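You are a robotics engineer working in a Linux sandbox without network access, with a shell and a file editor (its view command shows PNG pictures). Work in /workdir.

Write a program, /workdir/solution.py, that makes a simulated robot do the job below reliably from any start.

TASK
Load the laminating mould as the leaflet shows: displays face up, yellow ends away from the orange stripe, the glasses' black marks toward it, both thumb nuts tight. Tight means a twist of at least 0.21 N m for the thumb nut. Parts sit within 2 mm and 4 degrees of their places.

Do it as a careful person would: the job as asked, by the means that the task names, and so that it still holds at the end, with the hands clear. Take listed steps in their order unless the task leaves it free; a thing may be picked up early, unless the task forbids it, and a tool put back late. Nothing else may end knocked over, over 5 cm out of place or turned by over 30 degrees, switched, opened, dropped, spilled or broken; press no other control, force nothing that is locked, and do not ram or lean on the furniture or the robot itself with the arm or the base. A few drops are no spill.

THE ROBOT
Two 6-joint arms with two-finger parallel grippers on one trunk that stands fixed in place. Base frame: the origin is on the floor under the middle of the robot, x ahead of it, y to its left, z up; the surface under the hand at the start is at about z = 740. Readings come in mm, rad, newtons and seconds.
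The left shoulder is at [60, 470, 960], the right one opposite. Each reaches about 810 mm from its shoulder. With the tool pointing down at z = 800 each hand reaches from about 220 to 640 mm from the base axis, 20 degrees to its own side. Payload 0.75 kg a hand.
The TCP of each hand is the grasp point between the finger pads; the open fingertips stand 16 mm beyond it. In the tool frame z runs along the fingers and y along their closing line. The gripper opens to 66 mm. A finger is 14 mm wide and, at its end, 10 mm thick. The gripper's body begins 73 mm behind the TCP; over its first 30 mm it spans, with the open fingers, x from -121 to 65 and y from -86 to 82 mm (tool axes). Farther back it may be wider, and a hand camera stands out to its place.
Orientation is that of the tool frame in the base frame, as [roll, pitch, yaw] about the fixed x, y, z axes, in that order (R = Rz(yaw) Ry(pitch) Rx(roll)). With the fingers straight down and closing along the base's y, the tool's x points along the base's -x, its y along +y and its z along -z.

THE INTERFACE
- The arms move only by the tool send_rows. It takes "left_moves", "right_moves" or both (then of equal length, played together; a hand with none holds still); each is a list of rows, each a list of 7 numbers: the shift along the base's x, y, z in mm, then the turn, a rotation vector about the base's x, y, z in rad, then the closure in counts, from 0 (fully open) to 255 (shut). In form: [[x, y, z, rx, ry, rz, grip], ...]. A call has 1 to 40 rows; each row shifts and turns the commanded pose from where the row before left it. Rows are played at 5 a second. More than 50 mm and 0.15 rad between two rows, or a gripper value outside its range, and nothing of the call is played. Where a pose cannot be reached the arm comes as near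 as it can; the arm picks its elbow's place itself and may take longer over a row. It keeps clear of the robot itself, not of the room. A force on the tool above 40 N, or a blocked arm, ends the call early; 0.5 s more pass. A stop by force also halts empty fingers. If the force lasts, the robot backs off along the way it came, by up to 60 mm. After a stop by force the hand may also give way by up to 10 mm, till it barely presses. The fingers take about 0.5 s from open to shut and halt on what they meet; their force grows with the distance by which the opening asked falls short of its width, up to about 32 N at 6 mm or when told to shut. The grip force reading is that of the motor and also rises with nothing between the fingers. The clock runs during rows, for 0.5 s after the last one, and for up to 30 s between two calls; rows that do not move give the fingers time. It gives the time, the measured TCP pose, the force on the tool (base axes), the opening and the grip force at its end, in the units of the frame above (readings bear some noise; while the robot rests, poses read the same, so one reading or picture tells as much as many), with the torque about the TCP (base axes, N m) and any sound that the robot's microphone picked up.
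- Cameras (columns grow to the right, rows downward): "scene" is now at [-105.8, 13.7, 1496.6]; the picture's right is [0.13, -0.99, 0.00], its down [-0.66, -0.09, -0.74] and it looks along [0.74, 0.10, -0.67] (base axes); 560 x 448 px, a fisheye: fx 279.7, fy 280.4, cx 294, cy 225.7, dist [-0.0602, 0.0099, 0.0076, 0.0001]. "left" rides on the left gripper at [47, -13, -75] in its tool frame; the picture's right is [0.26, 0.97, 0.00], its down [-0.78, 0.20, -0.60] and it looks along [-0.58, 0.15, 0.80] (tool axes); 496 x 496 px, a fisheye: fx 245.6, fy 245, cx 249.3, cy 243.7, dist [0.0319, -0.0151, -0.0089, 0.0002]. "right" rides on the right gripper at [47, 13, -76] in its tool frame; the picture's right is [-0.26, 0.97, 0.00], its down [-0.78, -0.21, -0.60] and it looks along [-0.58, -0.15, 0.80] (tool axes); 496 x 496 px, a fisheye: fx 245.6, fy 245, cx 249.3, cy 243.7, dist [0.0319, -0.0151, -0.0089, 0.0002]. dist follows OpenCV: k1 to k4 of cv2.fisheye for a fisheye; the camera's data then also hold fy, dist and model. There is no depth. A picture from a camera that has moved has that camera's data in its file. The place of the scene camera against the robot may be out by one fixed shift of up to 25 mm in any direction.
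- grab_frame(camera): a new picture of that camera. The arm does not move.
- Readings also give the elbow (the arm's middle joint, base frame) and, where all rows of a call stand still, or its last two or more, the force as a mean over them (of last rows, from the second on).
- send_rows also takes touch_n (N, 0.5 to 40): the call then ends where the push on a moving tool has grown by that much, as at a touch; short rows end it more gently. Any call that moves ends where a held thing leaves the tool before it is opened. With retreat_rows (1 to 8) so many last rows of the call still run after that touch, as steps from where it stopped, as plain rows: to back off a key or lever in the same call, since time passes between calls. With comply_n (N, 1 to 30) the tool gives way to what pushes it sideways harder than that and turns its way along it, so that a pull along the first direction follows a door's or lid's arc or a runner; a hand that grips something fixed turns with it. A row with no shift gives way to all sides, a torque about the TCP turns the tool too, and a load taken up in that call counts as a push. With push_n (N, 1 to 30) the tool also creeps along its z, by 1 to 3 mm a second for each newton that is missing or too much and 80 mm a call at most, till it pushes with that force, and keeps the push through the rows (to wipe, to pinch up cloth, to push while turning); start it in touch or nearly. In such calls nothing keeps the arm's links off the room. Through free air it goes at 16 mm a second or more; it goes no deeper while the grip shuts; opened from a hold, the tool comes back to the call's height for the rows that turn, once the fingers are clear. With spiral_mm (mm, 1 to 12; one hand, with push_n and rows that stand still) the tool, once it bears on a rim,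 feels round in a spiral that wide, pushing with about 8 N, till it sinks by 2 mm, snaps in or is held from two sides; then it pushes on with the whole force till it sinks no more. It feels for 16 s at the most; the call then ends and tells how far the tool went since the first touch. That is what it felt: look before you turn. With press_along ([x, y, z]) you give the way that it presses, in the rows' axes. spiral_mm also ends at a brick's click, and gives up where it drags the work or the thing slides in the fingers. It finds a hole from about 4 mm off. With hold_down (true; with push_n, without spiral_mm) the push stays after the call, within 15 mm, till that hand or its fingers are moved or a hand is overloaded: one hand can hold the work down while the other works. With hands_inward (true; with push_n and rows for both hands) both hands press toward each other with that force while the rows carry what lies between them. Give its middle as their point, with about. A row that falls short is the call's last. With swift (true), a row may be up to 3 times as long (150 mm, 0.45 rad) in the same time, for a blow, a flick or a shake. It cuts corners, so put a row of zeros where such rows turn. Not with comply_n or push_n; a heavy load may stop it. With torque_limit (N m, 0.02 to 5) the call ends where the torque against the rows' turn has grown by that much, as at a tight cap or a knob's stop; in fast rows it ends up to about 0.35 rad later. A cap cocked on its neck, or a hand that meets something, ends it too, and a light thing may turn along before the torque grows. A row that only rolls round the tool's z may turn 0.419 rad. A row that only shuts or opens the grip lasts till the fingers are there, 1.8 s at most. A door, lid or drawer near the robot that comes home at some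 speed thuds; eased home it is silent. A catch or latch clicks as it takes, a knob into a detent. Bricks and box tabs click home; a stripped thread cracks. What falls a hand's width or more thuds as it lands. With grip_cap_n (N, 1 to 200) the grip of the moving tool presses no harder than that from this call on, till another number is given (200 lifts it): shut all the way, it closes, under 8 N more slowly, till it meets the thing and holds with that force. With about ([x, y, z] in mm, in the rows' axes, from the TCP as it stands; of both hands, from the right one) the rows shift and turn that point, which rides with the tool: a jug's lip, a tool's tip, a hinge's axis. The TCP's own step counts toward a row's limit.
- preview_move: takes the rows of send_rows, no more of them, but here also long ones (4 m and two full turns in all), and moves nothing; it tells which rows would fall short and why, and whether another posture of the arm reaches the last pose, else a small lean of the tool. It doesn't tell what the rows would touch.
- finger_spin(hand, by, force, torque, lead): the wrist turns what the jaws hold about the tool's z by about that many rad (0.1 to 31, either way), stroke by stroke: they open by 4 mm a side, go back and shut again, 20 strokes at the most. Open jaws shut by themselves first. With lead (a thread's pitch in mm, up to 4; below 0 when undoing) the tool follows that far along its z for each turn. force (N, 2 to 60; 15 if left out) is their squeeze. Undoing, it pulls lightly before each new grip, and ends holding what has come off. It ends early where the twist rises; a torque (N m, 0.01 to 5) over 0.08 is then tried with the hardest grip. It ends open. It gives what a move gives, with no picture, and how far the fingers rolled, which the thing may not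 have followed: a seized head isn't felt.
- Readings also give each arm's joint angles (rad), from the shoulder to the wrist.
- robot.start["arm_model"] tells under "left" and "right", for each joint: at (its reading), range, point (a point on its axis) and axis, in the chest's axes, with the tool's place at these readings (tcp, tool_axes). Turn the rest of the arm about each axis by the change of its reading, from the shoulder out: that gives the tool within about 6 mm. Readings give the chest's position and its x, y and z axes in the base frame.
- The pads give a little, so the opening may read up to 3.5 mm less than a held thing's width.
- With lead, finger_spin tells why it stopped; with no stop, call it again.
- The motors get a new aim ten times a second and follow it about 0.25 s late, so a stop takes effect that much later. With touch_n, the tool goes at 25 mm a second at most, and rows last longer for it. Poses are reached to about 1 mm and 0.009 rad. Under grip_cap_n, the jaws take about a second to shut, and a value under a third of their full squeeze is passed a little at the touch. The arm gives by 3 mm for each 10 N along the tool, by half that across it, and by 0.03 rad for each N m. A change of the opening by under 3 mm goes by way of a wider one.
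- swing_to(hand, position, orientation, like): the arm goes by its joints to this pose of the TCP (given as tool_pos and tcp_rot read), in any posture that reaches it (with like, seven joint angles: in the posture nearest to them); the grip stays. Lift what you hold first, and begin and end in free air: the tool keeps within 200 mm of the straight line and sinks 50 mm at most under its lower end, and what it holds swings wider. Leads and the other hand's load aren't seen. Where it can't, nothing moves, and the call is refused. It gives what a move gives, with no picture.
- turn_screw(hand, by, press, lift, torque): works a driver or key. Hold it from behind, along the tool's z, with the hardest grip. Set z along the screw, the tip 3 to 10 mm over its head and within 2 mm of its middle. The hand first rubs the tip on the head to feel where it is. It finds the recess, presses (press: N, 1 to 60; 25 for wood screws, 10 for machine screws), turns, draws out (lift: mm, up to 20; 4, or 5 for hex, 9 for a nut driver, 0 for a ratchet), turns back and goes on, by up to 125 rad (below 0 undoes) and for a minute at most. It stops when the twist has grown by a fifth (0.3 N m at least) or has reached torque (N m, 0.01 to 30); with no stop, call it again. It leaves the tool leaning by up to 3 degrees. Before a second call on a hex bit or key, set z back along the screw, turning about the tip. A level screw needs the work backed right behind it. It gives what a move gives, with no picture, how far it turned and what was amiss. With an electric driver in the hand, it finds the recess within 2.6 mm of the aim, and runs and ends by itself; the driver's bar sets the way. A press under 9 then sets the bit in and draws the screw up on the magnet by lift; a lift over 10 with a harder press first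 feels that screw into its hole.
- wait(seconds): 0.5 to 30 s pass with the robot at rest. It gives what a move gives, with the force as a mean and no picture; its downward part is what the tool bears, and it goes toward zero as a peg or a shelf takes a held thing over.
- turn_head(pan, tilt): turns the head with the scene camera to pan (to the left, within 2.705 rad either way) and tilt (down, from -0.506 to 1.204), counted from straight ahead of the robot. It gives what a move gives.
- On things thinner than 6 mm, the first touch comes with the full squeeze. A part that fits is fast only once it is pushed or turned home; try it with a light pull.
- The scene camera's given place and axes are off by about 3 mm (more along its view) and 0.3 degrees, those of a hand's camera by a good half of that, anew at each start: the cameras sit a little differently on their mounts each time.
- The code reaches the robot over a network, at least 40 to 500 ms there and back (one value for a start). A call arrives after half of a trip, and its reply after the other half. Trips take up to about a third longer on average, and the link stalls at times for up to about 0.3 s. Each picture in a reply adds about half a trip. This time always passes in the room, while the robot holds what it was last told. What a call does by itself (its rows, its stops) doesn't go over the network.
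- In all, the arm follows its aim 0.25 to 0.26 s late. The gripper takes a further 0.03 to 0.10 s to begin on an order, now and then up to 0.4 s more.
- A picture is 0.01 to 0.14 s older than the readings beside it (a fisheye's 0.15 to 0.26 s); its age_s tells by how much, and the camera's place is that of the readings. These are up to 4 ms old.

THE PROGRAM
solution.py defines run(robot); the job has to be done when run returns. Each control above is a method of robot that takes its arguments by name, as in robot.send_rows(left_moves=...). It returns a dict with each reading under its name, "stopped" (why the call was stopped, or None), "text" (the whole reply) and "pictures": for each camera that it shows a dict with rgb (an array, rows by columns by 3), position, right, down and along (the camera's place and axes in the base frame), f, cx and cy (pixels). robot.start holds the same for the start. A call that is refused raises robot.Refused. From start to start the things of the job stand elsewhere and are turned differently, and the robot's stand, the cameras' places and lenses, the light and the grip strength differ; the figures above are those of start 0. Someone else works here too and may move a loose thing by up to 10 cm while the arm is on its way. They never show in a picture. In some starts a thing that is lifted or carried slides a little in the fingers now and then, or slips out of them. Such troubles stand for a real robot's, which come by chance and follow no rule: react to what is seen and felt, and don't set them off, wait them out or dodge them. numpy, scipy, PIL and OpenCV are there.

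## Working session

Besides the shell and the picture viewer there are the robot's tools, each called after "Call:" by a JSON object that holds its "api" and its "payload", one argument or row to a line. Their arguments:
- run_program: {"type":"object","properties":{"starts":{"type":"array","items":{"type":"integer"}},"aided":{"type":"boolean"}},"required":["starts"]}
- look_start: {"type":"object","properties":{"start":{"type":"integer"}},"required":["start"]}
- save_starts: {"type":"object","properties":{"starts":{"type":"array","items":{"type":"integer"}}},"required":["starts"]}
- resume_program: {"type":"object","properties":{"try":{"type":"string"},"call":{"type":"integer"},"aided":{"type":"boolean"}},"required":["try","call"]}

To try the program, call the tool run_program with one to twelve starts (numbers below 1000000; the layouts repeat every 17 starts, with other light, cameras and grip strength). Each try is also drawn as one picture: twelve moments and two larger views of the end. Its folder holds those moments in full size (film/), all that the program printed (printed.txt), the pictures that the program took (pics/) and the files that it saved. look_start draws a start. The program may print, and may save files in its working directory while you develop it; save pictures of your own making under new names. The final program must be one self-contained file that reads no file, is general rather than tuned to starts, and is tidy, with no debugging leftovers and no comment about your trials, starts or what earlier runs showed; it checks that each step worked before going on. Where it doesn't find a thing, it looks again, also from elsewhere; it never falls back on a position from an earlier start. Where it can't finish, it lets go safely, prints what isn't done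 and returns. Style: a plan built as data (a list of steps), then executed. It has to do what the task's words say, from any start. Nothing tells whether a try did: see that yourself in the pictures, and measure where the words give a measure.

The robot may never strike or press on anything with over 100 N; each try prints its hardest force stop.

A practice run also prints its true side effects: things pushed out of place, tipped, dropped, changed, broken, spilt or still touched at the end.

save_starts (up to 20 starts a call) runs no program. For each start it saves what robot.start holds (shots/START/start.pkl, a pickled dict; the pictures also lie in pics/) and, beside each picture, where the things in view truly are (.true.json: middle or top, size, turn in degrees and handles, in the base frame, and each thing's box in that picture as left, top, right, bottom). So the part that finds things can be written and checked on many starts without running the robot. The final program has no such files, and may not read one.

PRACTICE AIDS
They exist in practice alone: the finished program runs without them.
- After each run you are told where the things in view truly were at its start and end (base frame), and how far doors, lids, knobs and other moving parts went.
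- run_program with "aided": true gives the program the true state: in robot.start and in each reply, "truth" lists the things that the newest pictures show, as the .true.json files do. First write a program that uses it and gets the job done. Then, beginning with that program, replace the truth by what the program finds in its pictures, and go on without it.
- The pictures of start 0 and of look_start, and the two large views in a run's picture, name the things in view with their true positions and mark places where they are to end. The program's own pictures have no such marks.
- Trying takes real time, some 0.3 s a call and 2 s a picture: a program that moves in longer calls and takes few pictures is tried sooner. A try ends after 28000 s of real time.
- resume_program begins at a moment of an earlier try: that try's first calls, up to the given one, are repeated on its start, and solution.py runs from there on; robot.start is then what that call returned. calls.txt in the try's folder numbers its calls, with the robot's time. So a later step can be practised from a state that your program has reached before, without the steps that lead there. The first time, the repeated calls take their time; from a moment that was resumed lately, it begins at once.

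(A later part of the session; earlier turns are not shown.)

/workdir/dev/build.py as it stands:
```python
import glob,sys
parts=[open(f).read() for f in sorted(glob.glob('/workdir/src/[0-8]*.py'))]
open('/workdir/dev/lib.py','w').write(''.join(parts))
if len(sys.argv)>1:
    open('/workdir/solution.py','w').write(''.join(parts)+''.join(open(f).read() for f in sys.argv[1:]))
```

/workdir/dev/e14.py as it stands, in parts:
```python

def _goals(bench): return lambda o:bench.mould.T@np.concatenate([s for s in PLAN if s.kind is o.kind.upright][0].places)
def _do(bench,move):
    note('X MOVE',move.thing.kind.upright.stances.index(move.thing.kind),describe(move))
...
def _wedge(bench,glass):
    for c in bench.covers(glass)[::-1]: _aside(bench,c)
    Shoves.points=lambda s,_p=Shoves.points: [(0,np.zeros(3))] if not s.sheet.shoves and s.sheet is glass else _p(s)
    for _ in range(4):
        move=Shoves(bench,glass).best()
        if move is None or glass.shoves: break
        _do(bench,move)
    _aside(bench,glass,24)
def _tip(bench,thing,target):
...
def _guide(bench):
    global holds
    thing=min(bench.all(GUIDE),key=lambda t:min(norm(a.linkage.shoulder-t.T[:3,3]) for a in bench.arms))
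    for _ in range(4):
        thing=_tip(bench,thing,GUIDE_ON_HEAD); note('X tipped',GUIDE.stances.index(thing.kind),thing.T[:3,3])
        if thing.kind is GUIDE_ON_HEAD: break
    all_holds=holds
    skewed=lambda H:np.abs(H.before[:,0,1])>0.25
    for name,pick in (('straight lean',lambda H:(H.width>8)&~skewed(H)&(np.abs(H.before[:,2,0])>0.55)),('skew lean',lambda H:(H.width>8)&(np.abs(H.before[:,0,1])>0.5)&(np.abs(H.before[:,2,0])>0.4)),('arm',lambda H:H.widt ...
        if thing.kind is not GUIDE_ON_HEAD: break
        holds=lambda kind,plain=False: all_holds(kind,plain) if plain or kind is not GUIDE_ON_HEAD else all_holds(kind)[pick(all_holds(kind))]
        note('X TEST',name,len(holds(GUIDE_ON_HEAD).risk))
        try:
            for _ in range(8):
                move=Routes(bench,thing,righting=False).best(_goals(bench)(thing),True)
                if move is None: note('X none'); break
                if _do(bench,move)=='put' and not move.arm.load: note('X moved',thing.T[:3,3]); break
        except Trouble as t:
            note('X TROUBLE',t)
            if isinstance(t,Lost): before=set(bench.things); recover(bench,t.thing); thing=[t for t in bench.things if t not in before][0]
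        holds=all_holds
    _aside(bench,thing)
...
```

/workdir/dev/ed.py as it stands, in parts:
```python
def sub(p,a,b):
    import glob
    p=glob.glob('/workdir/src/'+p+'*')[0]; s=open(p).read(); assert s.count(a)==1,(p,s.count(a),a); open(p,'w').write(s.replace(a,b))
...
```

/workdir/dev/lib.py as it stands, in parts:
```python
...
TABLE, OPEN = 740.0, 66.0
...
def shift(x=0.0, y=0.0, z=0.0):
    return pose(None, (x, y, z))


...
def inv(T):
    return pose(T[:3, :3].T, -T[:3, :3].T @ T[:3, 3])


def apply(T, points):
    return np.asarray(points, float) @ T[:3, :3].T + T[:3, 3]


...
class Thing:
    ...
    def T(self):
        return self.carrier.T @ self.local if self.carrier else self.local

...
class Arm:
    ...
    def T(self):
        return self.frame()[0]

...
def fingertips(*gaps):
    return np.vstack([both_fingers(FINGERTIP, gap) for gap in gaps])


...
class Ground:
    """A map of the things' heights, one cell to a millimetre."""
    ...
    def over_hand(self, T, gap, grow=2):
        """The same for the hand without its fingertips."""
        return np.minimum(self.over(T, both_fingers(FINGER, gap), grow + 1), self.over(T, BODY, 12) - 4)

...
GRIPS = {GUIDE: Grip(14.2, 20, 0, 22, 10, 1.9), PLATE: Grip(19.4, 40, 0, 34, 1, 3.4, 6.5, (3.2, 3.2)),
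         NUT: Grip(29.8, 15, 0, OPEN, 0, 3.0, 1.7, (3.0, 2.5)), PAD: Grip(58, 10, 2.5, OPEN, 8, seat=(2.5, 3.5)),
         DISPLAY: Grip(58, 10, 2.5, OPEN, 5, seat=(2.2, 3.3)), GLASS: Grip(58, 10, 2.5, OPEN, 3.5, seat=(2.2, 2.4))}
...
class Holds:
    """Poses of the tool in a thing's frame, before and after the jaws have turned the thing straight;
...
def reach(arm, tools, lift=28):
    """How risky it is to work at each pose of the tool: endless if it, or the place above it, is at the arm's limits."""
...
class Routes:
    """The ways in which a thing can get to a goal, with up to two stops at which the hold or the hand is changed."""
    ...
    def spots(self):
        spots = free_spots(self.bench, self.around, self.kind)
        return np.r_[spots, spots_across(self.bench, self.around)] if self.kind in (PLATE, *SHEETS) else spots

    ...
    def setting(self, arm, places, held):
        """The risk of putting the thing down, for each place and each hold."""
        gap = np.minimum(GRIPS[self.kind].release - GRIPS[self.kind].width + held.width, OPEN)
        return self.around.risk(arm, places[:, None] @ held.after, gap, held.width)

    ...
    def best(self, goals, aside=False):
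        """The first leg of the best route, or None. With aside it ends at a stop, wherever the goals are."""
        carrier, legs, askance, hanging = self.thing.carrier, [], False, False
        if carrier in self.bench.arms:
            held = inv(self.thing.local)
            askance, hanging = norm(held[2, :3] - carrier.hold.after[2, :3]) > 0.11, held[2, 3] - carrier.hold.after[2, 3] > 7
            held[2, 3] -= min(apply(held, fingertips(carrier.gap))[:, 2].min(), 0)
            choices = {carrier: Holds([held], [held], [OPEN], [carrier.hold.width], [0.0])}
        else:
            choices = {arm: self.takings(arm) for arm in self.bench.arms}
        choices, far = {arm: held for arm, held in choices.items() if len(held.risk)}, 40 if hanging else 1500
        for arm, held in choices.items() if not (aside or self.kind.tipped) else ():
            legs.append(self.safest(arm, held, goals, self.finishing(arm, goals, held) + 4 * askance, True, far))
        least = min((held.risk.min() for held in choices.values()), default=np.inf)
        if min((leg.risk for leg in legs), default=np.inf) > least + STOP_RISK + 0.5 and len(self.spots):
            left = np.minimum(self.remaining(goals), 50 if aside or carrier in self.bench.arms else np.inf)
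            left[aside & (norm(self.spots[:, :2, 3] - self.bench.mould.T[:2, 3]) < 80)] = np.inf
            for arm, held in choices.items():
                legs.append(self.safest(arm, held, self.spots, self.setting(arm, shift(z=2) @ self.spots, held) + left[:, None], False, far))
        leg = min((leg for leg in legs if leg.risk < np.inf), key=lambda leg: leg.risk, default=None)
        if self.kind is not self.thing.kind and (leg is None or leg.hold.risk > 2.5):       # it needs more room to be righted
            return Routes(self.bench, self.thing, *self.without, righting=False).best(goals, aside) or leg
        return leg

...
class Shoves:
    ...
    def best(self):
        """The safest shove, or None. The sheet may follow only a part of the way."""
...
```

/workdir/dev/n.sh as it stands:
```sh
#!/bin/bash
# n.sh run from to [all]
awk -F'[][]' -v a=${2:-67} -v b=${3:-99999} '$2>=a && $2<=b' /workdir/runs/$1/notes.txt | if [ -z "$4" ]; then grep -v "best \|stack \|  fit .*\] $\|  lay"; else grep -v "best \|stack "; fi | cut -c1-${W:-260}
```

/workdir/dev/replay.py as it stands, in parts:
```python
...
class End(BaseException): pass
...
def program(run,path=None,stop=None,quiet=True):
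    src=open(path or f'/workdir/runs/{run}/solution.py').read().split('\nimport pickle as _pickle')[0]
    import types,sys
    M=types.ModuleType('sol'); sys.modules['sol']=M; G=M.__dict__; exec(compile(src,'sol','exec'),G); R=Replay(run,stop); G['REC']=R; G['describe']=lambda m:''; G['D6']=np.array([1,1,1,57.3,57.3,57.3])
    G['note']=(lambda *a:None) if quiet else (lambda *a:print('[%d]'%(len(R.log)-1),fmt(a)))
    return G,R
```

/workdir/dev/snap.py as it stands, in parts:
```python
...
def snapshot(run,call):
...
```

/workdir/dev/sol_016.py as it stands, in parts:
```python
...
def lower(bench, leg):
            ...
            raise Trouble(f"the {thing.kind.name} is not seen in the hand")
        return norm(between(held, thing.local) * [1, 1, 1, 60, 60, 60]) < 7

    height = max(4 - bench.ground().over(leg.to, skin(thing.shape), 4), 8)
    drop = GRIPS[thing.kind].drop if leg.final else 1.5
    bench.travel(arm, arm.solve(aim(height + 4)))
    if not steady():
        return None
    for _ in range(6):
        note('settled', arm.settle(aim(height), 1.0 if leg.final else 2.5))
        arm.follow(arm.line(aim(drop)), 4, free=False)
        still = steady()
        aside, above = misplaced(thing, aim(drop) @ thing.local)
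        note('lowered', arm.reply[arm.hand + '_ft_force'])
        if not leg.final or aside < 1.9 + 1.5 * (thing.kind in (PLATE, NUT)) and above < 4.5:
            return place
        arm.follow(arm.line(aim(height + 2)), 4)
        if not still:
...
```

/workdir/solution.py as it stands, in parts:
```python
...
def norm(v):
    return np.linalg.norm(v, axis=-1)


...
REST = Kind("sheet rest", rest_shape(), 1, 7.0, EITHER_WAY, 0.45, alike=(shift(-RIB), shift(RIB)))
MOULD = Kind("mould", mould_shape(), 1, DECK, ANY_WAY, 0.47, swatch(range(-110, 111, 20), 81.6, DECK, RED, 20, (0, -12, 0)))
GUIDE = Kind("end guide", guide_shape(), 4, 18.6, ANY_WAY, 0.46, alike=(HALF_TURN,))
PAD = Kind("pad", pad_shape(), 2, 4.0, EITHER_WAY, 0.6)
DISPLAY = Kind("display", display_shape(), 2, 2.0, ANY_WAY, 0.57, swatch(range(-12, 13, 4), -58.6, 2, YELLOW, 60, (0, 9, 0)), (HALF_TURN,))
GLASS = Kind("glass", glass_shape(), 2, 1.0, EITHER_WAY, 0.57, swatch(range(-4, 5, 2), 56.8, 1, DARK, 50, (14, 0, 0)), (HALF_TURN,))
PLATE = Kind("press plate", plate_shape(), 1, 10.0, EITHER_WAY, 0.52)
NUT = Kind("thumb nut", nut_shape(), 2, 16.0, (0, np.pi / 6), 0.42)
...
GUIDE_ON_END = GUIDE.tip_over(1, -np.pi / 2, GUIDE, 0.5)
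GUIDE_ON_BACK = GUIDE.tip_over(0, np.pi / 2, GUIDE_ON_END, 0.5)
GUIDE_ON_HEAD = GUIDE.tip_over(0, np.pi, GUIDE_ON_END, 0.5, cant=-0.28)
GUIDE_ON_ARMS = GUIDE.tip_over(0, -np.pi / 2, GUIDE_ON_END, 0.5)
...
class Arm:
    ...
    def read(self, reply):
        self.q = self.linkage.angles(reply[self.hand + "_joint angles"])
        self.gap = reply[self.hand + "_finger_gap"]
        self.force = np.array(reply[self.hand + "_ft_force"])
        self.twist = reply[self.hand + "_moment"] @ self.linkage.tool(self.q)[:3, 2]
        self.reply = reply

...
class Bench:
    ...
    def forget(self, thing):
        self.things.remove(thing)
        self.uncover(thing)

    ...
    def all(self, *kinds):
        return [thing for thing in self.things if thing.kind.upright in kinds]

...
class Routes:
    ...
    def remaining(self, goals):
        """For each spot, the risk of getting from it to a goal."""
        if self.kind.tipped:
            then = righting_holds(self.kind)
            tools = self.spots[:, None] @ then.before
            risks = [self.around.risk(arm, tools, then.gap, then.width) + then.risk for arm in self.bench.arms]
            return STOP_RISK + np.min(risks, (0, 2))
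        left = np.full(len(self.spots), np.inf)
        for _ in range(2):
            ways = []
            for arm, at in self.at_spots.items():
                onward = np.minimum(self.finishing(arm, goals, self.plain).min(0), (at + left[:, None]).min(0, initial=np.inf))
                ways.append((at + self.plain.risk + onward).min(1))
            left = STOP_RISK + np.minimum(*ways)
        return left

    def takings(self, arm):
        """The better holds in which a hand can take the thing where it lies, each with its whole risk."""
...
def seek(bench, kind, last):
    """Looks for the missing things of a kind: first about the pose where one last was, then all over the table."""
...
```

```bash
cd /workdir/dev; export OMP_NUM_THREADS=1 OPENBLAS_NUM_THREADS=1; ls ../runs/037_start109; cat > t92.py <<'E'
import sys,pickle,numpy as np
from replay import *
run=sys.argv[1]; stop=int(sys.argv[2])
src=open(f'/workdir/runs/{run}/solution.py').read()
G,R=program(run,stop=stop)
import traceback; G['_tb']=traceback
exec(src[src.index('\ndef _goals'):],G)
box=[]; init=G['Bench'].__init__
def i2(s,r): box.append(s); init(s,r)
G['Bench'].__init__=i2
NAMES='BOARD REST MOULD GUIDE PAD DISPLAY GLASS PLATE NUT GUIDE_ON_HEAD GUIDE_ON_BACK GUIDE_ON_END GUIDE_ON_ARMS'.split()
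class P(pickle.Pickler):
    def persistent_id(s,o):
        if isinstance(o,Replay): return ('robot',)
        for n in NAMES:
            k=G[n]
            if o is k: return ('kind',n)
            if o is k.shape: return ('shape',n)
            if o is k.tracked: return ('tracked',n)
def note(*a):
    if a[0]=='X none' and any(x.load for x in box[0].arms):
        P(open(f'/workdir/cache/s_{run}_none.pkl','wb')).dump(box[0]); print('saved',len(R.log)); raise End()
G['note']=note
try: G['_run'](R)
except End: print('end',len(R.log))
E
(timeout 550 python t92.py 037_start109 106 &  timeout 550 python t92.py 037_start110 181; wait)
```

```text
calls.txt
film
film.png
log.stream
notes.txt
pics
printed.txt
solution.pyTraceback (most recent call last):
  File "/workdir/dev/t92.py", line 5, in <module>
    G,R=program(run,stop=stop)
        ~~~~~~~^^^^^^^^^^^^^^^
  File "/workdir/dev/replay.py", line 20, in program
    M=types.ModuleType('sol'); sys.modules['sol']=M; G=M.__dict__; exec(compile(src,'sol','exec'),G); R=Replay(run,stop); G['REC']=R; G['describe']=lambda m:''; G['D6']=np.array([1,1,1,57.3,57.3,57.3])
                                                                                                        ~~~~~~^^^^^^^^^^
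  File "/workdir/dev/replay.py", line 7, in __init__
    s.full=pickle.load(open(f'/workdir/runs/{run}/log.pkl','rb')); s.start=s.full[0][2]; s.log=s.full[:1]; s.stop=stop or len(s.full); s.strict=strict
                       ~~~~^^^^^^^^^^^^^^^^^^^^^^^^^^^^^^^^^^^^^
FileNotFoundError: [Errno 2] No such file or directory: '/workdir/runs/037_start109/log.pkl'
Traceback (most recent call last):
  File "/workdir/dev/t92.py", line 5, in <module>
    G,R=program(run,stop=stop)
        ~~~~~~~^^^^^^^^^^^^^^^
  File "/workdir/dev/replay.py", line 20, in program
    M=types.ModuleType('sol'); sys.modules['sol']=M; G=M.__dict__; exec(compile(src,'sol','exec'),G); R=Replay(run,stop); G['REC']=R; G['describe']=lambda m:''; G['D6']=np.array([1,1,1,57.3,57.3,57.3])
                                                                                                        ~~~~~~^^^^^^^^^^
  File "/workdir/dev/replay.py", line 7, in __init__
    s.full=pickle.load(open(f'/workdir/runs/{run}/log.pkl','rb')); s.start=s.full[0][2]; s.log=s.full[:1]; s.stop=stop or len(s.full); s.strict=strict
                       ~~~~^^^^^^^^^^^^^^^^^^^^^^^^^^^^^^^^^^^^^
FileNotFoundError: [Errno 2] No such file or directory: '/workdir/runs/037_start110/log.pkl'
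```

```bash
cd /workdir/dev; export OMP_NUM_THREADS=1 OPENBLAS_NUM_THREADS=1; cat pack.py | head -20; python pack.py 2>&1 | tail -3; ls ../runs/037_start109 ../runs/037_start110 | tr '\n' ' '
```

```text
"""pack.py RUN: log.stream -> log.pkl"""
import glob,os,pickle,sys
for f in glob.glob(f'/workdir/runs/{sys.argv[1]}*/log.stream'):
    L=[]; h=open(f,'rb')
    try:
        while True: L.append(pickle.load(h))
    except Exception: pass
    pickle.dump(L,open(f[:-6]+'pkl','wb')); os.remove(f)
    for f in glob.glob(f'/workdir/runs/{sys.argv[1]}*/log.stream'):
                                        ~~~~~~~~^^^
IndexError: list index out of range
../runs/037_start109: calls.txt film film.png log.stream notes.txt pics printed.txt solution.py  ../runs/037_start110: calls.txt film film.png log.stream notes.txt pics printed.txt solution.py 
```

```bash
cd /workdir/dev; export OMP_NUM_THREADS=1 OPENBLAS_NUM_THREADS=1; python pack.py 037; (timeout 550 python t92.py 037_start109 106 &  timeout 550 python t92.py 037_start110 181; wait)
```

```text
saved 102
end 102
saved 177
end 177
```

```bash
cd /workdir/dev; export OMP_NUM_THREADS=1 OPENBLAS_NUM_THREADS=1; cat > t93.py <<'E'
import sys
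from snap import *
import lib; from lib import *
np.set_printoptions(precision=2,suppress=True,linewidth=170)
for run in ('037_109','037_110'):
    b=snapshot(run,'none'); arm=[a for a in b.arms if a.load][0]; t=arm.load
    held=inv(t.local); print(run,'held',held[:3,3],'z axis',held[:3,2],'y',held[:3,1],'planned',arm.hold.after[:3,3],arm.hold.after[:3,2],arm.hold.after[:3,1],arm.gap,arm.hold.width)
    print(' tips z closed',apply(held,fingertips(arm.gap))[:,2].min(),'open',apply(held,fingertips(36))[:,2].min(),'planned open',apply(arm.hold.after,fingertips(36))[:,2].min())
    r=Routes(b,t); print(' spots',len(r.spots))
    held[2,3]-=min(apply(held,fingertips(arm.gap))[:,2].min(),0)
    H=Holds([held],[held],[OPEN],[arm.hold.width],[0.0])
    s=r.setting(arm,shift(z=2)@r.spots,H); print(' finite',np.isfinite(s).sum(), 'reach',np.isfinite(reach(arm,r.spots@held)).sum(),'hand',Ground([],0).over_hand(held,36))
    l=r.best(b.mould.T[None],True); print(' leg',l and (l.risk,l.to[:3,3]))
E
python t93.py; grep -n "def put" -A62 ../src/80_handling.py; grep -n "def set_down" -A40 ../src/80_handling.py
```

```text
037_109 held [-2.55  8.87 17.48] z axis [-0.55 -0.23 -0.8 ] y [-0.   -0.96  0.28] planned [-4.46 10.54 22.65] [-0.56 -0.23 -0.79] [-0.   -0.96  0.28] 13.4 14.2
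 tips z closed -4.084165502978774 open -7.199957454087929 planned open -1.9765769952614747
 spots 350
 finite 0 reach 113 hand 8.219381
 leg None
037_110 held [12.83  9.92 20.98] z axis [-0.43 -0.25 -0.87] y [-0.01 -0.96  0.28] planned [ 8.87 10.63 22.97] [-0.43 -0.25 -0.87] [-0.   -0.96  0.28] 13.4 14.2
 tips z closed -0.8889830026158307 open -4.059946628924223 planned open -1.9765769952614676
 spots 304
 finite 0 reach 169 hand 9.943824
 leg None
237:def put(bench, leg):
238-    arm, thing, grip = leg.arm, leg.thing, GRIPS[leg.thing.kind]
239-    place = lower(bench, leg)
240-    if place is None:
241-        return
242-    let_go(arm, min(grip.release - grip.width + arm.hold.width, OPEN), 50)
243-    thing.misses = thing.shoves = 0
244-    if leg.final:
245-        thing.hand_to(bench.mould)
246-        thing.put(place, [1.5, 1.5, 2], [1.5, 1.5, 2 + 10 * (thing.kind is NUT)])
247-        thing.hand_to(None)
248-    else:
249-        thing.put(leg.to, *(([2, 2, 1], [1.5, 1.5, 3]) if thing.kind in SHEETS else ([2, 2, 0.3], [0.3, 0.3, 3])))
250-        look_at(bench, arm, thing)
251-
252-
253-def check_seat(bench, thing, place):
254-    """Makes sure that a thing sits in its place, from up to three sides; from then on it counts as a part of the mould."""
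255-    arm, mould, limits = bench.arm_for(thing), bench.mould, np.array(GRIPS[thing.kind].seat)
256-    view, earlier = look_at(bench, arm, thing), [arm.q]
257-    while True:
258-        see_mould(bench, view)
259-        T = min(place, key=lambda T: norm(between(mould.T @ T, thing.T)[3:]))
260-        off = np.array(misplaced(thing, mould.T @ T))
261-        note('seat', thing.kind.name, between(mould.T @ T, thing.T) * D6, off)
262-        if (off < limits - 0.7).all() or len(earlier) == 3:
263-            break
264-        view = bench.view_of(arm, apply(thing.T, thing.shape.corners), 110 + thing.shape.radius / 2, 170 + thing.shape.radius / 2, earlier)
265-        earlier.append(arm.q)
266-        recognise(bench, view, thing)
267-    if (off > limits).any():
268-        thing.seat_failed = True
269-        raise Trouble(f"the {thing.kind.name} is not seated")
270-    thing.hand_to(mould)
271-    play = spread([0.5, 0.5, 1], [0.2, 0.2, 30]) if thing.kind is NUT else spread([0.5, 0.5, 0.3], [0.2, 0.2, 0.4])
272-    bench.belief.measure(mould.frame, thing.frame, T, play)
273-
274-
275-# ---------------------------------------------------------------- tightening a nut
276-
277-TIGHT, WRIST_FRICTION = 0.21, 0.16      # N m; the wrist's friction shows in the twist that is read
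278-RUN_DOWN = 2 * np.pi * (THREAD - HOME - 0.35) / PITCH       # the turn that brings a nut close to the plate
279-
280-
281-def grasp_nut(bench, nut):
282-    """Closes an upright hand on a nut that sits on its stud, with the wrist wound back. Gives that arm."""
283-    def tool(height):
284-        return tool_at(nut.T[:3, 3] + [0, 0, 6 + height], 0, 0)
285-
286-    def posture(height):
287-        return np.r_[arm.solve(tool(height))[:5], arm.linkage.high[5] - 0.07]
288-
289-    arm = min(bench.arms, key=lambda arm: norm(arm.linkage.shoulder - nut.T[:3, 3]))
290-    if norm((arm.T - tool(0))[:3, 3]) > 25:
291-        bench.travel(arm, posture(16))
292-    else:
293-        arm.follow([np.r_[posture(16)[:5], arm.q[5]], posture(16)], 49)
294-    bench.mould.loosen([1, 1, 0], [0, 0, 0.5])
295-    view = arm.picture()
296-    if not see_mould(bench, view):
297-        raise Lost(bench.mould)
298-    nut.loosen([0.3, 0.3, 0.7], [0.3, 0.3, 15])
299-    if not recognise(bench, view, nut, 0.4):
```

```bash
cd /workdir/dev; sed -n 165,236p ../src/80_handling.py | grep -v "note("
```

```text
        other.under.append(thing)


def misplaced(thing, T):
    """How far the underside of a thing is from the pose T, at the worst: to the side, and above it."""
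    under, D = skin(thing.shape), inv(T) @ thing.T
    off = apply(D @ flat(0, 0, 0, -yaw_of(D) * (thing.kind is NUT)), under) - under
    return norm(off[:, :2]).max(), off[:, 2].max()


def feel_for_stud(arm):
    """Presses a nut lightly on the end of its stud, feels round till it sinks, and takes the strain off the arm."""
    arm.stay(3, push_n=5, spiral_mm=2.5)
    arm.stay(8, comply_n=1)


def lower(bench, leg):
    """Brings the load down to where it can be let go. Gives its place, in the mould's frame,
    or None if the load has slid in the fingers and the carry has to be planned anew."""
    arm, thing, mould, grip = leg.arm, leg.thing, bench.mould, GRIPS[leg.thing.kind]
    on_mould = norm(leg.to[:2, 3] - mould.T[:2, 3]) < 140
    place, held, ground = inv(mould.T) @ leg.to, thing.local, bench.ground()

    def aim(height):
        return shift(z=height) @ (mould.T @ place if on_mould else leg.to) @ inv(thing.local if leg.final else held)

    def slid():
        return norm(between(held, thing.local) * [1, 1, 1, 60, 60, 60]) > (7 if leg.final else 20)

    def seen_off():
        view = watch_load(bench, arm)
        if on_mould:
            see_mould(bench, view)
        return misplaced(thing, aim(drop) @ thing.local)

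    height = max(4 - ground.over(leg.to, skin(thing.shape), 4), 8)
    drop = max(grip.drop if leg.final else 1.5, 0.5 - ground.over(aim(0), fingertips(arm.gap - 3), 0))
    for back in (0, 50):
        bench.travel(arm, arm.solve(shift(*back * unit(aim(0)[:3, 0] * [-1, -1, 0])) @ aim(height + 4 + back / 2)))
        view = watch_load(bench, arm)
        for rest in bench.all(REST) * (not on_mould):
            bench.sight(view, rest)
        seen = not on_mould or see_mould(bench, view)
        if seen:
            break
    if seen is False:
        raise Lost(mould)
    lead = np.array([0, 0, -1.5 * (thing.kind is NUT and leg.final)])
    for attempt in range(6):
        if slid():
            return None
        off = arm.settle(aim(height), 1.0 if leg.final else 2.5)
        if off > 4:
            continue
        borne = arm.force[2]
        arm.follow(arm.line(shift(*lead) @ aim(drop)), 4, free=False)
        aside, above = seen_off()
        on_pins = thing.kind is GUIDE and arm.force[2] - borne > 5 + 1.5 * attempt
        lead += 0.6 * np.clip((aim(drop) - arm.T)[:3, 3], -3, 3) * [1, 1, 0.5]
        if leg.final and thing.kind is NUT and aside < 2.5 and above > grip.above:
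            feel_for_stud(arm)
            aside, above = seen_off()
        if not leg.final or aside < grip.aside and above < grip.above and not on_pins:
            return place
        arm.follow(arm.line(aim(height + 2)), 4)
    raise Trouble(f"the {thing.kind.name} did not go in")
```

```bash
cd /workdir/dev; export OMP_NUM_THREADS=1 OPENBLAS_NUM_THREADS=1
cat > p.py <<'E'
from ed import *
sub('72',"apply(held, fingertips(carrier.gap))[:, 2].min(), 0)","apply(held, fingertips(carrier.gap, GRIPS[self.kind].release))[:, 2].min(), 0)")
E
python p.py; python build.py; python t93.py | grep leg; cat ../src/85_job.py | grep -v "note(" | sed -n 1,175p
```

```text
 leg (np.float64(2.0817967679462424), array([ 357.6 , -243.68,  739.  ]))
 leg (np.float64(2.0642184330477957), array([ 384.84, -378.45,  739.  ]))

# ---------------------------------------------------------------- the job

@dataclass
class Step:
    """What is to be done to all things of one kind. A place lists, in the mould's frame, the poses that are right for it."""
    text: str
    work: callable          # makes one move toward it, and tells whether it is all done
    kind: Kind
    places: list


def open_places(bench, step):
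    done = [thing.local[:2, 3] for thing in bench.all(step.kind) if thing.carrier is bench.mould]
    return [place for place in step.places if all(norm(place[0, :2, 3] - at) > 10 for at in done)]


def choose(bench, step):
    """The thing to load next and its place: the easiest pair of the best sharing out."""
    things, places = [thing for thing in bench.all(step.kind) if thing.carrier is not bench.mould], open_places(bench, step)
    risks = np.zeros((len(things), len(places)))
    for row, thing in zip(risks, things):
        routes = Routes(bench, thing, *bench.covers(thing))
        legs = [routes.best(bench.mould.T @ place) for place in places]
        row[:] = [leg.risk if leg else 12 for leg in legs]

    def order(pair):
        thing = things[pair[0]]
        on_mould = thing.carrier is not None or norm(thing.T[:2, 3] - bench.mould.T[:2, 3]) < 130
        return risks[pair] + 20 * len(bench.covers(thing)) - 100 * on_mould

    i, j = min(zip(*linear_sum_assignment(risks)), key=order)
    return things[i], places[j]


def advance(bench, thing, place):
    """Makes one move toward getting a thing to its place."""
    def goals(other):
        places = [place] if other is thing else next(step.places for step in PLAN if step.kind is other.kind.upright)
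        return bench.mould.T @ np.concatenate(places)

    held = [arm.load for arm in bench.arms if arm.load]
    first = (held + [other for other in [thing] + bench.covers(thing) if not other.under] + [thing])[0]
    move = easing(bench, first, goals(first)) or next_move(bench, first, goals, first is not thing)
    if move is None:
        arm = bench.arm_for(first)
        if not held:
            bench.view_of(arm, apply(first.T, first.shape.corners), 150, 240)
            look_at(bench, arm, first)
        raise Lost(first) if first.kind.tipped and not held else Trouble(f"no hand gets at the {first.kind.name}")
    if held:
        put(bench, move)
    elif not move.thing.fresh:
        inspect(bench, move.arm, move.thing, move.thing.T @ (move.tools[0] if isinstance(move, Shove) else move.hold.before))
    else:
        (shove if isinstance(move, Shove) else take)(bench, move)


def load(bench, step):
    """Puts the things in their places."""
    if not open_places(bench, step):
        return True
    for thing, place in itertools.product(bench.all(step.kind), open_places(bench, step)):
        if thing.kind is step.kind and not (thing.carrier or thing.seat_failed) and min(max(misplaced(thing, bench.mould.T @ T)) for T in place) < 6:
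            check_seat(bench, thing, place)
            return False
    if all(thing.carrier is bench.mould for thing in bench.all(step.kind)):
        seek(bench, step.kind, bench.mould.T)
    if bench.task is None or bench.task[0] not in bench.things or bench.task[0].carrier is bench.mould:
        bench.task = choose(bench, step)
    advance(bench, *bench.task)
    return False


def tighten(bench, step):
    """Runs both nuts down to the plate before it tightens either, the higher one first, so that the plate stays level."""
    if not load(bench, step):
        return False
    loose = [nut for nut in bench.all(step.kind) if not nut.tight]
    high = [nut for nut in loose if nut.screwed < RUN_DOWN - 0.7]
    if high:
        nut = min(high, key=lambda nut: min(norm((arm.T - nut.T)[:3, 3]) for arm in bench.arms))
        stroke(bench, nut, RUN_DOWN - nut.screwed)
    elif loose:
        stroke(bench, max(loose, key=lambda nut: nut.local[2, 3]))
    return not loose


def in_bays(z, *turns):
    return [np.array([flat(x, 0, z, turn) for turn in turns]) for x in (-BAY, BAY)]


ON_STUDS = [np.array([flat(x, 0, THREAD, turn) for turn in np.arange(12) * np.pi / 6]) for x in (-STUD_X, STUD_X)]
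PLAN = [
    Step("set the end guides on their pins, arms inward", load, GUIDE,
         [np.array([flat(x, y, DECK, np.pi * (y > 0))]) for x in (-BAY, BAY) for y in (PIN_Y, -PIN_Y)]),
    Step("lay a pad in each bay", load, PAD, in_bays(BED, 0, np.pi)),
    Step("lay the displays on the pads, yellow ends away from the stripe", load, DISPLAY, in_bays(BED + 4, 0)),
    Step("lay the glasses on the displays, black marks toward the stripe", load, GLASS, in_bays(BED + 6, 0)),
    Step("set the press plate over the studs", load, PLATE, [np.array([flat(0, 0, BED + 7, turn) for turn in (0, np.pi)])]),
    Step("set a thumb nut on each stud", load, NUT, ON_STUDS),
    Step("tighten both thumb nuts", tighten, NUT, ON_STUDS),
]


def seek(bench, kind, last):
    """Looks for the missing things of a kind: first about the pose where one last was, then all over the table."""
    for far in (50, 150, 1200):
        beyond = 70 * (far < 200)
        low, high = np.maximum(last[:2, 3] - far, LOW - beyond), np.minimum(last[:2, 3] + far, HIGH + beyond)
        views = bench.survey(low, high) + ([bench.overview(0, 0.8)] if kind.big else [])
        if kind is not REST and discover_on_top(bench, views, kind, low, high) or far > 50 and discover(bench, views, kind.stances, low, high):
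            bench.lenience = 0.0
            return
    bench.lenience = min(bench.lenience + 0.03, 0.09)
    raise Trouble(f"one {kind.name} is not to be found")


def recover(bench, thing):
    """Finds a thing again that was moved or has slipped out of the fingers."""
    if thing is bench.mould:
        find_mould(bench)
        calibrate(bench, min(bench.arms, key=lambda arm: arm.load is not None), 3)
        return
    last, arm = thing.T, thing.carrier
    bench.forget(thing)
    if arm in bench.arms:
        arm.load = None
        let_go(arm, OPEN, 30)
    seek(bench, thing.kind.upright, last)


def carry_out(bench, step):
    """Does one step of the plan; a trouble leads to a new look and a new try."""
    troubles, lost = 0, None
    for _ in range(40 * step.kind.count):
        try:
            if lost:
                thing, lost = lost, None
                recover(bench, thing)
            if step.work(bench, step):
                return
        except Trouble as trouble:
            troubles, lost = troubles + 1, trouble.thing if isinstance(trouble, Lost) else None
            if troubles > 15:
                raise
    raise Trouble("it took too many moves")


def set_down(bench, arm):
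    """Lets go of what the hand still holds, just over a free spot or else over what lies below it."""
    thing = arm.load
    leg = Routes(bench, thing).best(thing.T[None], aside=True)
    if leg:
        bench.travel(arm, arm.solve(shift(z=30) @ leg.to @ inv(thing.local)))
    arm.follow(arm.line(shift(z=2 - bench.ground().over_all(arm.T, arm.gap, arm.load_points(), 2)) @ arm.T), 6)
    let_go(arm, OPEN, 50)


def withdraw(bench, arm):
    """Takes a hand away from the work, empty."""
    with contextlib.suppress(Trouble):
        if arm.load:
            set_down(bench, arm)
    with contextlib.suppress(Trouble):
        bench.travel(arm, arm.parked)


def run(robot):
    bench, left = Bench(robot), list(PLAN)
    try:
        take_stock(bench)
        while left:
            carry_out(bench, left[0])
            left.pop(0)
```

```bash
cd /workdir/dev; export OMP_NUM_THREADS=1 OPENBLAS_NUM_THREADS=1
python - <<'E'
s=open('e14.py').read()
a=s.index("    thing=min(bench.all(GUIDE)"); b=s.index("    all_holds=holds")
s=s[:a]+'''    for _ in range(2):
        tipped=[t for t in bench.things if t.kind.tipped]
        if tipped: break
        at=shift(380,-300,740)
        for t in bench.all(GUIDE):
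            if min(norm(t.T[:2,3]-p) for p in ([354,-230],[399,-384]))<25: bench.forget(t); at=t.T
        seek(bench,GUIDE,at)
    thing=tipped[0]; note('X found',GUIDE.stances.index(thing.kind),thing.T[:3,3])
'''+s[b:]
open('e15.py','w').write(s)
E
python build.py rec.py e15.py; python -c "import ast;ast.parse(open('/workdir/solution.py').read())"; sed -n 90,94p ../runs/037_start109/calls.txt | cut -c1-120
```

```text
90 286.5 s grab_frame
91 291.8 s send_rows
92 291.9 s grab_frame
93 305.6 s send_rows
94 305.6 s grab_frame
```

Call:
{"api": "resume_program", "payload": {
  "try": "037_start109",
  "call": 92,
  "aided": true
}}

```text
start 109: the program crashed; ended at 290 s after 0 calls; force stops 0; side effects: none; picture: runs/038_start109/film.png
truly, at the start (base frame, mm): laminating mould middle [390.0, 7.0, 766.0], turned -91.0 degrees; end guide middle [293.0, -204.0, 751.0], turned -85.0 degrees; end guide middle [702.0, -166.0, 751.0], turned -172.0 degrees; end guide middle [474.0, -275.0, 751.0], turned 1.0 degrees; end guide middle [368.0, -305.0, 751.0], turned 111.0 degrees; silicone pad middle [568.0, 398.0, 749.0], turned 124.0 degrees; silicone pad middle [592.0, 298.0, 753.0], turned -169.0 degrees; bare display middle [667.0, 109.0, 741.0], turned 179.0 degrees; bare display middle [564.0, 9.0, 754.0], turned -21.0 degrees; cover glass middle [547.0, 283.0, 754.0], turned -134.0 degrees; cover glass middle [544.0, -39.0, 752.0], turned 0.0 degrees; press plate middle [342.0, 270.0, 759.0], turned -84.0 degrees; thumb nut middle [590.0, -235.0, 748.0], turned -46.0 degrees; thumb nut middle [528.0, -223.0, 748.0], turned -90.0 degrees; sheet rest middle [552.0, 127.0, 745.0], turned -90.0 degrees; battery cell middle [345.0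, -405.0, 743.0], turned -84.0 degrees
truly, at the end (base frame, mm): laminating mould middle [390.0, 7.0, 766.0], turned -91.0 degrees; end guide middle [292.0, -203.0, 751.0], turned -86.0 degrees; end guide middle [702.0, -166.0, 751.0], turned -172.0 degrees; end guide middle [474.0, -275.0, 751.0], turned 1.0 degrees; end guide middle [346.0, -249.0, 754.0], turned -164.0 degrees; silicone pad middle [568.0, 398.0, 749.0], turned 124.0 degrees; silicone pad middle [592.0, 298.0, 753.0], turned -169.0 degrees; bare display middle [667.0, 109.0, 741.0], turned 179.0 degrees; bare display middle [564.0, 9.0, 754.0], turned -21.0 degrees; cover glass middle [547.0, 283.0, 754.0], turned -134.0 degrees; cover glass middle [544.0, -39.0, 752.0], turned 0.0 degrees; press plate middle [342.0, 270.0, 759.0], turned -84.0 degrees; thumb nut middle [590.0, -235.0, 748.0], turned -46.0 degrees; thumb nut middle [528.0, -223.0, 748.0], turned -90.0 degrees; battery cell middle [345.0, -405.0, 743.0], turned -84.0 degrees; zoom camera middle [505.0, -365.0, 744.0], turned -90.0 degrees
Traceback (most recent call last):
  File "solution.py", line 2759, in run
    REC=_Rec(robot)
  File "solution.py", line 2727, in __init__
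    def __init__(s,robot): s.robot=robot; s.start=robot.start; s.Refused=robot.Refused; s.old=[]; s.resume(); s.log=[('start',{},s.start)]
                                                                                                  ~~~~~~~~^^
  File "solution.py", line 2734, in resume
    if s.start['time']>1:
       ~~~~~~~^^^^^^^^
KeyError: 'time'
```

```bash
cd /workdir/dev; r=$(ls ../runs | tail -1); echo $r; W=150 ./n.sh $r 0 900 | grep "X \|closed\|in hand" | head -60; grep -A14 "X STOP" ../runs/$r/notes.txt | cut -c1-200 | tail -6
```

```text
038_start109
```

```bash
cd /workdir/dev; export OMP_NUM_THREADS=1 OPENBLAS_NUM_THREADS=1; sed -i 's/    for _ in range(4):\n        thing=_tip/X/' e14.py; python - <<'E'
s=open('e14.py').read()
s=s.replace("    for _ in range(4):\n        thing=_tip(","    for _ in range(6):\n        thing=_tip(")
s=s.replace("(np.abs(H.before[:,2,0])>0.55)","(np.abs(H.before[:,2,0])>0.4)")
open('e14.py','w').write(s)
E
python build.py rec.py e14.py; python -c "import ast;ast.parse(open('/workdir/solution.py').read())"
```

```text
(no output)
```

Call:
{"api": "run_program", "payload": {
  "starts": [109,110],
  "aided": true
}}

```text
start 109: the program ran to its end; ended at 549 s after 188 calls; force stops 0; side effects: none; picture: runs/039_start109/film.png
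truly, at the start (base frame, mm): laminating mould middle [390.0, 7.0, 766.0], turned -91.0 degrees; end guide middle [293.0, -204.0, 751.0], turned -85.0 degrees; end guide middle [702.0, -166.0, 751.0], turned -172.0 degrees; end guide middle [474.0, -275.0, 751.0], turned 1.0 degrees; end guide middle [368.0, -305.0, 751.0], turned 111.0 degrees; silicone pad middle [568.0, 398.0, 749.0], turned 124.0 degrees; silicone pad middle [592.0, 298.0, 753.0], turned -169.0 degrees; bare display middle [667.0, 109.0, 741.0], turned 179.0 degrees; bare display middle [564.0, 9.0, 754.0], turned -21.0 degrees; cover glass middle [547.0, 283.0, 754.0], turned -134.0 degrees; cover glass middle [544.0, -39.0, 752.0], turned 0.0 degrees; press plate middle [342.0, 270.0, 759.0], turned -84.0 degrees; thumb nut middle [590.0, -235.0, 748.0], turned -46.0 degrees; thumb nut middle [528.0, -223.0, 748.0], turned -90.0 degrees; sheet rest middle [552.0, 127.0, 745.0], turned -90.0 degrees; battery cell middle [345.0, -405.0, 743.0], turned -84.0 degrees
truly, at the end (base frame, mm): laminating mould middle [390.0, 7.0, 766.0], turned -91.0 degrees; end guide middle [290.0, -204.0, 751.0], turned -89.0 degrees; end guide middle [702.0, -166.0, 751.0], turned -172.0 degrees; end guide middle [474.0, -252.0, 751.0], turned -9.0 degrees; end guide middle [418.0, -338.0, 751.0], turned 143.0 degrees; silicone pad middle [568.0, 398.0, 749.0], turned 124.0 degrees; silicone pad middle [592.0, 298.0, 753.0], turned -169.0 degrees; bare display middle [667.0, 109.0, 741.0], turned 179.0 degrees; bare display middle [564.0, 9.0, 754.0], turned -21.0 degrees; cover glass middle [547.0, 283.0, 754.0], turned -134.0 degrees; cover glass middle [544.0, -39.0, 752.0], turned 0.0 degrees;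 press plate middle [342.0, 270.0, 759.0], turned -84.0 degrees; thumb nut middle [590.0, -235.0, 748.0], turned -46.0 degrees; thumb nut middle [528.0, -223.0, 748.0], turned -90.0 degrees; battery cell middle [345.0, -470.0, 743.0], turned -90.0 degrees; earpiece middle [425.0, -470.0, 743.0], turned -96.0 degrees

start 110: the program ran to its end; ended at 628 s after 208 calls; force stops 0; side effects: none; picture: runs/039_start110/film.png
truly, at the start (base frame, mm): laminating mould middle [364.0, -91.0, 766.0], turned -87.0 degrees; end guide middle [635.0, -284.0, 751.0], turned 168.0 degrees; end guide middle [408.0, -378.0, 751.0], turned -141.0 degrees; end guide middle [444.0, -287.0, 751.0], turned -87.0 degrees; end guide middle [738.0, -338.0, 751.0], turned 15.0 degrees; silicone pad middle [617.0, 314.0, 749.0], turned -95.0 degrees; silicone pad middle [590.0, 220.0, 752.0], turned 101.0 degrees; bare display middle [668.0, 122.0, 741.0], turned 12.0 degrees; bare display middle [609.0, -127.0, 749.0], turned 117.0 degrees; cover glass middle [520.0, 172.0, 752.0], turned 121.0 degrees; cover glass middle [543.0, 57.0, 752.0], turned 93.0 degrees; press plate middle [356.0, 222.0, 759.0], turned 84.0 degrees; thumb nut middle [517.0, -276.0, 748.0], turned 90.0 degrees; thumb nut middle [378.0, -282.0, 748.0], turned 67.0 degrees; sheet rest middle [556.0, 55.0, 745.0], turned -90.0 degrees; zoom camera middle [505.0, -465.0, 744.0], turned -90.0 degrees
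truly, at the end (base frame, mm): laminating mould middle [364.0, -91.0, 766.0], turned -87.0 degrees; end guide middle [635.0, -284.0, 751.0], turned 168.0 degrees; end guide middle [499.0, -363.0, 751.0], turned 63.0 degrees; end guide middle [444.0, -287.0, 751.0], turned -87.0 degrees; end guide middle [738.0, -338.0, 751.0], turned 15.0 degrees; silicone pad middle [617.0, 314.0, 749.0], turned -95.0 degrees; silicone pad middle [590.0, 220.0, 752.0], turned 101.0 degrees; bare display middle [668.0, 122.0, 741.0], turned 12.0 degrees; bare display middle [609.0, -127.0, 749.0], turned 117.0 degrees; cover glass middle [520.0, 172.0, 752.0], turned 121.0 degrees; cover glass middle [543.0, 57.0, 752.0], turned 93.0 degrees; press plate middle [356.0, 222.0, 759.0], turned 84.0 degrees; thumb nut middle [517.0, -276.0, 748.0], turned 90.0 degrees; thumb nut middle [378.0, -282.0, 748.0], turned 67.0 degrees; battery cell middle [345.0, -570.0, 743.0], turned -90.0 degrees; battery cell middle [345.0, -505.0, 743.0], turned -84.0 degrees
```

```bash
cd /workdir/dev; cp ../cache/final_035.py ../solution.py; for r in 039_start109 039_start110; do echo == $r; W=150 ./n.sh $r 70 900 | grep "X \|closed\|in hand" | head -70; grep -A14 "X STOP" ../runs/$r/notes.txt | cut -c1-200 | tail -6; done
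```

```text
== 039_start109
[73] closed 13.20 21.10 [ 1.22  0.71 -0.09  0.4  -0.07  0.18]
[75] in hand 13.20 [ 1.5  -0.07 -0.04  0.05  0.06  0.15] 2.92
[75] X up -0.11
[91] X tipped 2 [ 348.78 -181.45  740.19]
[98] closed 6.70 20.80 [ 1.55 -1.51 -1.15  0.32  0.21 -0.13]
[100] in hand 6.70 [ 0.06  1.26 -0.2   3.5  -0.07 -0.26] 0.00
[100] X up 0.98
[115] X tipped 3 [ 455.99 -312.26  739.9 ]
[115] X TEST straight lean 126
[115] X none
[115] X TEST skew lean 56
[115] X MOVE 3 gui(455,-312,-0.1)R 3.0/5.1 l-0.57 s37 r0.28 p-13,7,12 >(426,-340,-1)
[117] X MOVE 3 gui(455,-312,-0.1)R* 1.4/5.2 l0.43 s37 r-0.28 p-14,6,8 >(398,-331,-1)
[123] closed 13.10 21.30 [-1.25  0.07  1.24  0.01 -0.12 -0.18]
[125] in hand 13.10 [-1.95  0.63  2.06  0.18  0.28  0.35] 0.00
[125] X MOVE 3 gui(450,-306,27.2)RH 0.0/2.1 l0.43 r-0.28 p-12,5,10 >(374,-270,-1)
[133] X moved [ 373.2  -271.19  739.09]
[133] X TEST arm 12
[133] X MOVE 3 gui(373,-271,-0.9)R 3.2/5.2 l-0.30 p-33,-15,14 >(383,-272,-1)
[135] X MOVE 3 gui(373,-271,-0.8)R* 3.2/5.2 l-0.30 p-33,-15,14 >(378,-274,-1)
[141] closed 6.50 20.80 [ 1.23  0.29  0.78  0.02  0.05 -0.16]
[143] in hand 6.50 [ 0.1  -0.7   1.97  0.41 -0.48  0.13] 0.00
[143] X MOVE 3 gui(373,-272,29.3)RH 0.0/2.1 l-0.31 p-33,-14,12 >(377,-268,-1)
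[151] X moved [ 376.52 -269.61  739.92]
[151] X MOVE 3 gui(376,-269,-0.1)R 0.0/2.1 l-1.05 s179 p0,-7,38 >(362,-253,0)
[153] X MOVE 3 gui(377,-269,-0.3)R* 0.0/2.1 l-1.05 s179 p0,-7,38 >(371,-253,0)
[158] closed 13.00 21.00 [-2.39 -0.12  0.97 -0.03  0.01  0.15]
[160] in hand 13.00 [ 2.72 -0.08 -1.99 -0.08  0.14 -0.11] 0.00
[160] X MOVE 1 gui(375,-230,41.3)RH 0.0/2.1 l-1.05 p-3,-7,40 >(420,-356,0)
[168] X MOVE 1 gui(420,-354,-0.2)R 0.0/2.1 l0.52 s89 p1,0,10 >(387,-318,0)
[171] X MOVE 1 gui(420,-354,-0.4)R* 0.0/2.1 l0.52 s89 p1,0,10 >(426,-320,0)
[176] closed 13.40 21.00 [ 0.98 -0.92  0.85 -0.23  0.05  0.04]
[178] in hand 13.40 [ 0.71 -0.19 -0.06 -0.21 -0.45  0.09] 1.00
[178] X MOVE 0 gui(426,-343,91.8)RH 0.0/2.0 l0.53 p1,0,10 >(413,-345,0)
[186] X done [ 413.87 -344.72  740.03]
== 039_start110
[74] closed 13.50 19.80 [-1.61  0.15 -1.78 -0.06 -0.32 -0.09]
[76] in hand 13.50 [-0.87 -0.05 -1.11 -1.05  0.45  0.02] 2.39
[76] X up -0.12
[91] X tipped 2 [ 302.16 -359.05  739.99]
[100] closed 6.50 19.70 [-0.02  0.86 -0.28 -0.29  0.15  0.04]
[102] in hand 6.50 [0.03 1.4  0.59 2.84 0.04 0.03] 0.00
[102] X up 0.94
[117] X tipped 3 [ 522.42 -387.21  739.96]
[117] X TEST straight lean 126
[117] X MOVE 3 gui(522,-387,-0.0)R 0.3/2.6 l-0.43 s16 r0.28 p-14,6,8 >(542,-74,10)
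[119] X MOVE 3 gui(522,-387,-0.1)R* 0.3/4.0 l-0.43 s16 r-0.28 p-1,6,8 >(512,-382,-1)
[125] closed 13.30 18.50 [-0.08  0.26  0.53 -0.07 -0.08  0.28]
[127] in hand 13.30 [-0.01  0.73  2.12  0.12  0.75 -0.05] 0.00
[127] X MOVE 3 gui(525,-385,29.5)RH 0.0/2.1 l-0.44 r-0.28 p-1,5,10 >(524,-381,-1)
[135] X moved [ 523.09 -382.06  739.01]
[135] X TEST skew lean 56
[135] X MOVE 3 gui(523,-382,-1.0)R 1.4/3.9 l-0.43 s37 r0.28 p1,6,8 >(548,-76,10)
[137] X MOVE 3 gui(523,-381,-0.8)R* 1.4/5.1 l-0.43 s37 r-0.28 p14,6,8 >(513,-389,-1)
[142] closed 13.40 20.20 [ 1.55  0.4   0.61 -0.27  0.12 -0.06]
[144] in hand 13.40 [ 1.81  1.    2.32  0.25  0.06 -0.51] 0.00
[144] X MOVE 3 gui(528,-377,29.7)RH 0.0/2.1 l-0.43 r-0.28 p12,5,10 >(512,-374,-1)
[152] X moved [ 512.72 -374.24  739.05]
[152] X TEST arm 12
[152] X MOVE 3 gui(512,-374,-0.9)R 3.2/5.2 l-0.30 p33,-15,14 >(508,-370,-1)
[154] X MOVE 3 gui(512,-374,-0.9)R* 3.2/5.2 l-0.30 p33,-15,14 >(514,-371,-1)
[159] closed 6.90 24.50 [0.99 0.64 0.05 0.01 0.31 0.21]
[161] in hand 6.90 [-0.54 -0.72  0.11 -0.07  0.33  0.28] 0.00
[161] X MOVE 3 gui(511,-374,26.3)RH 0.0/2.1 l-0.30 p33,-15,14 >(495,-383,-1)
[170] X moved [ 495.97 -382.81  739.02]
[170] X MOVE 3 gui(495,-382,-1.0)R 0.0/2.1 l-1.05 s179 p0,-7,38 >(480,-390,0)
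[172] X MOVE 3 gui(496,-382,-1.0)R* 0.0/2.1 l-1.05 s179 p0,-7,38 >(499,-379,0)
[177] closed 13.10 19.10 [-0.94  0.3   1.69  0.1  -0.07 -0.06]
[179] in hand 13.10 [ 2.74  0.41 -0.19  0.04  0.05 -2.34] 0.00
[179] X MOVE 1 gui(508,-347,39.8)RH 0.0/2.1 l-1.05 p-2,-7,39 >(494,-342,0)
[188] X MOVE 1 gui(494,-342,-0.1)R 0.1/2.1 l-0.88 s89 p3,0,12 >(506,-344,0)
[190] X MOVE 1 gui(494,-342,-0.1)R* 0.1/2.1 l-0.88 s89 p3,0,12 >(497,-343,0)
[196] closed 13.50 20.10 [-1.41 -1.06  1.2  -0.05  0.03 -0.17]
[198] in hand 13.50 [ 1.83 -0.25 -0.81 -0.58  0.34  0.1 ] 1.00
[198] X MOVE 0 gui(485,-351,87.8)RH 0.0/2.0 l-0.87 r-0.01 p1,0,13 >(491,-358,0)
[206] X done [ 493.85 -358.61  739.96]
```

```bash
cd /workdir/dev; export OMP_NUM_THREADS=1 OPENBLAS_NUM_THREADS=1; python build.py; python final.py write; cp ../solution.py ../cache/final_040.py; rm -rf ../cache/src_040; cp -r ../src ../cache/src_040; cd ..; wc -l solution.py; grep -n "note(\|pickle\|open(\|truth\|D6" solution.py | head; awk 'length>150' solution.py | wc -l; python -c "
import runpy; G=runpy.run_path('solution.py'); print(len(G['PLAN']), callable(G['run']))"
```

```text
unused local on_sheet {'kind'}
unused local on_guide {'kind'}
unused local on_plate {'kind'}
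unused local on_nut {'kind'}
2691 lines; longest 149 ; over 150: 0
2690 solution.py
0
7 True
```

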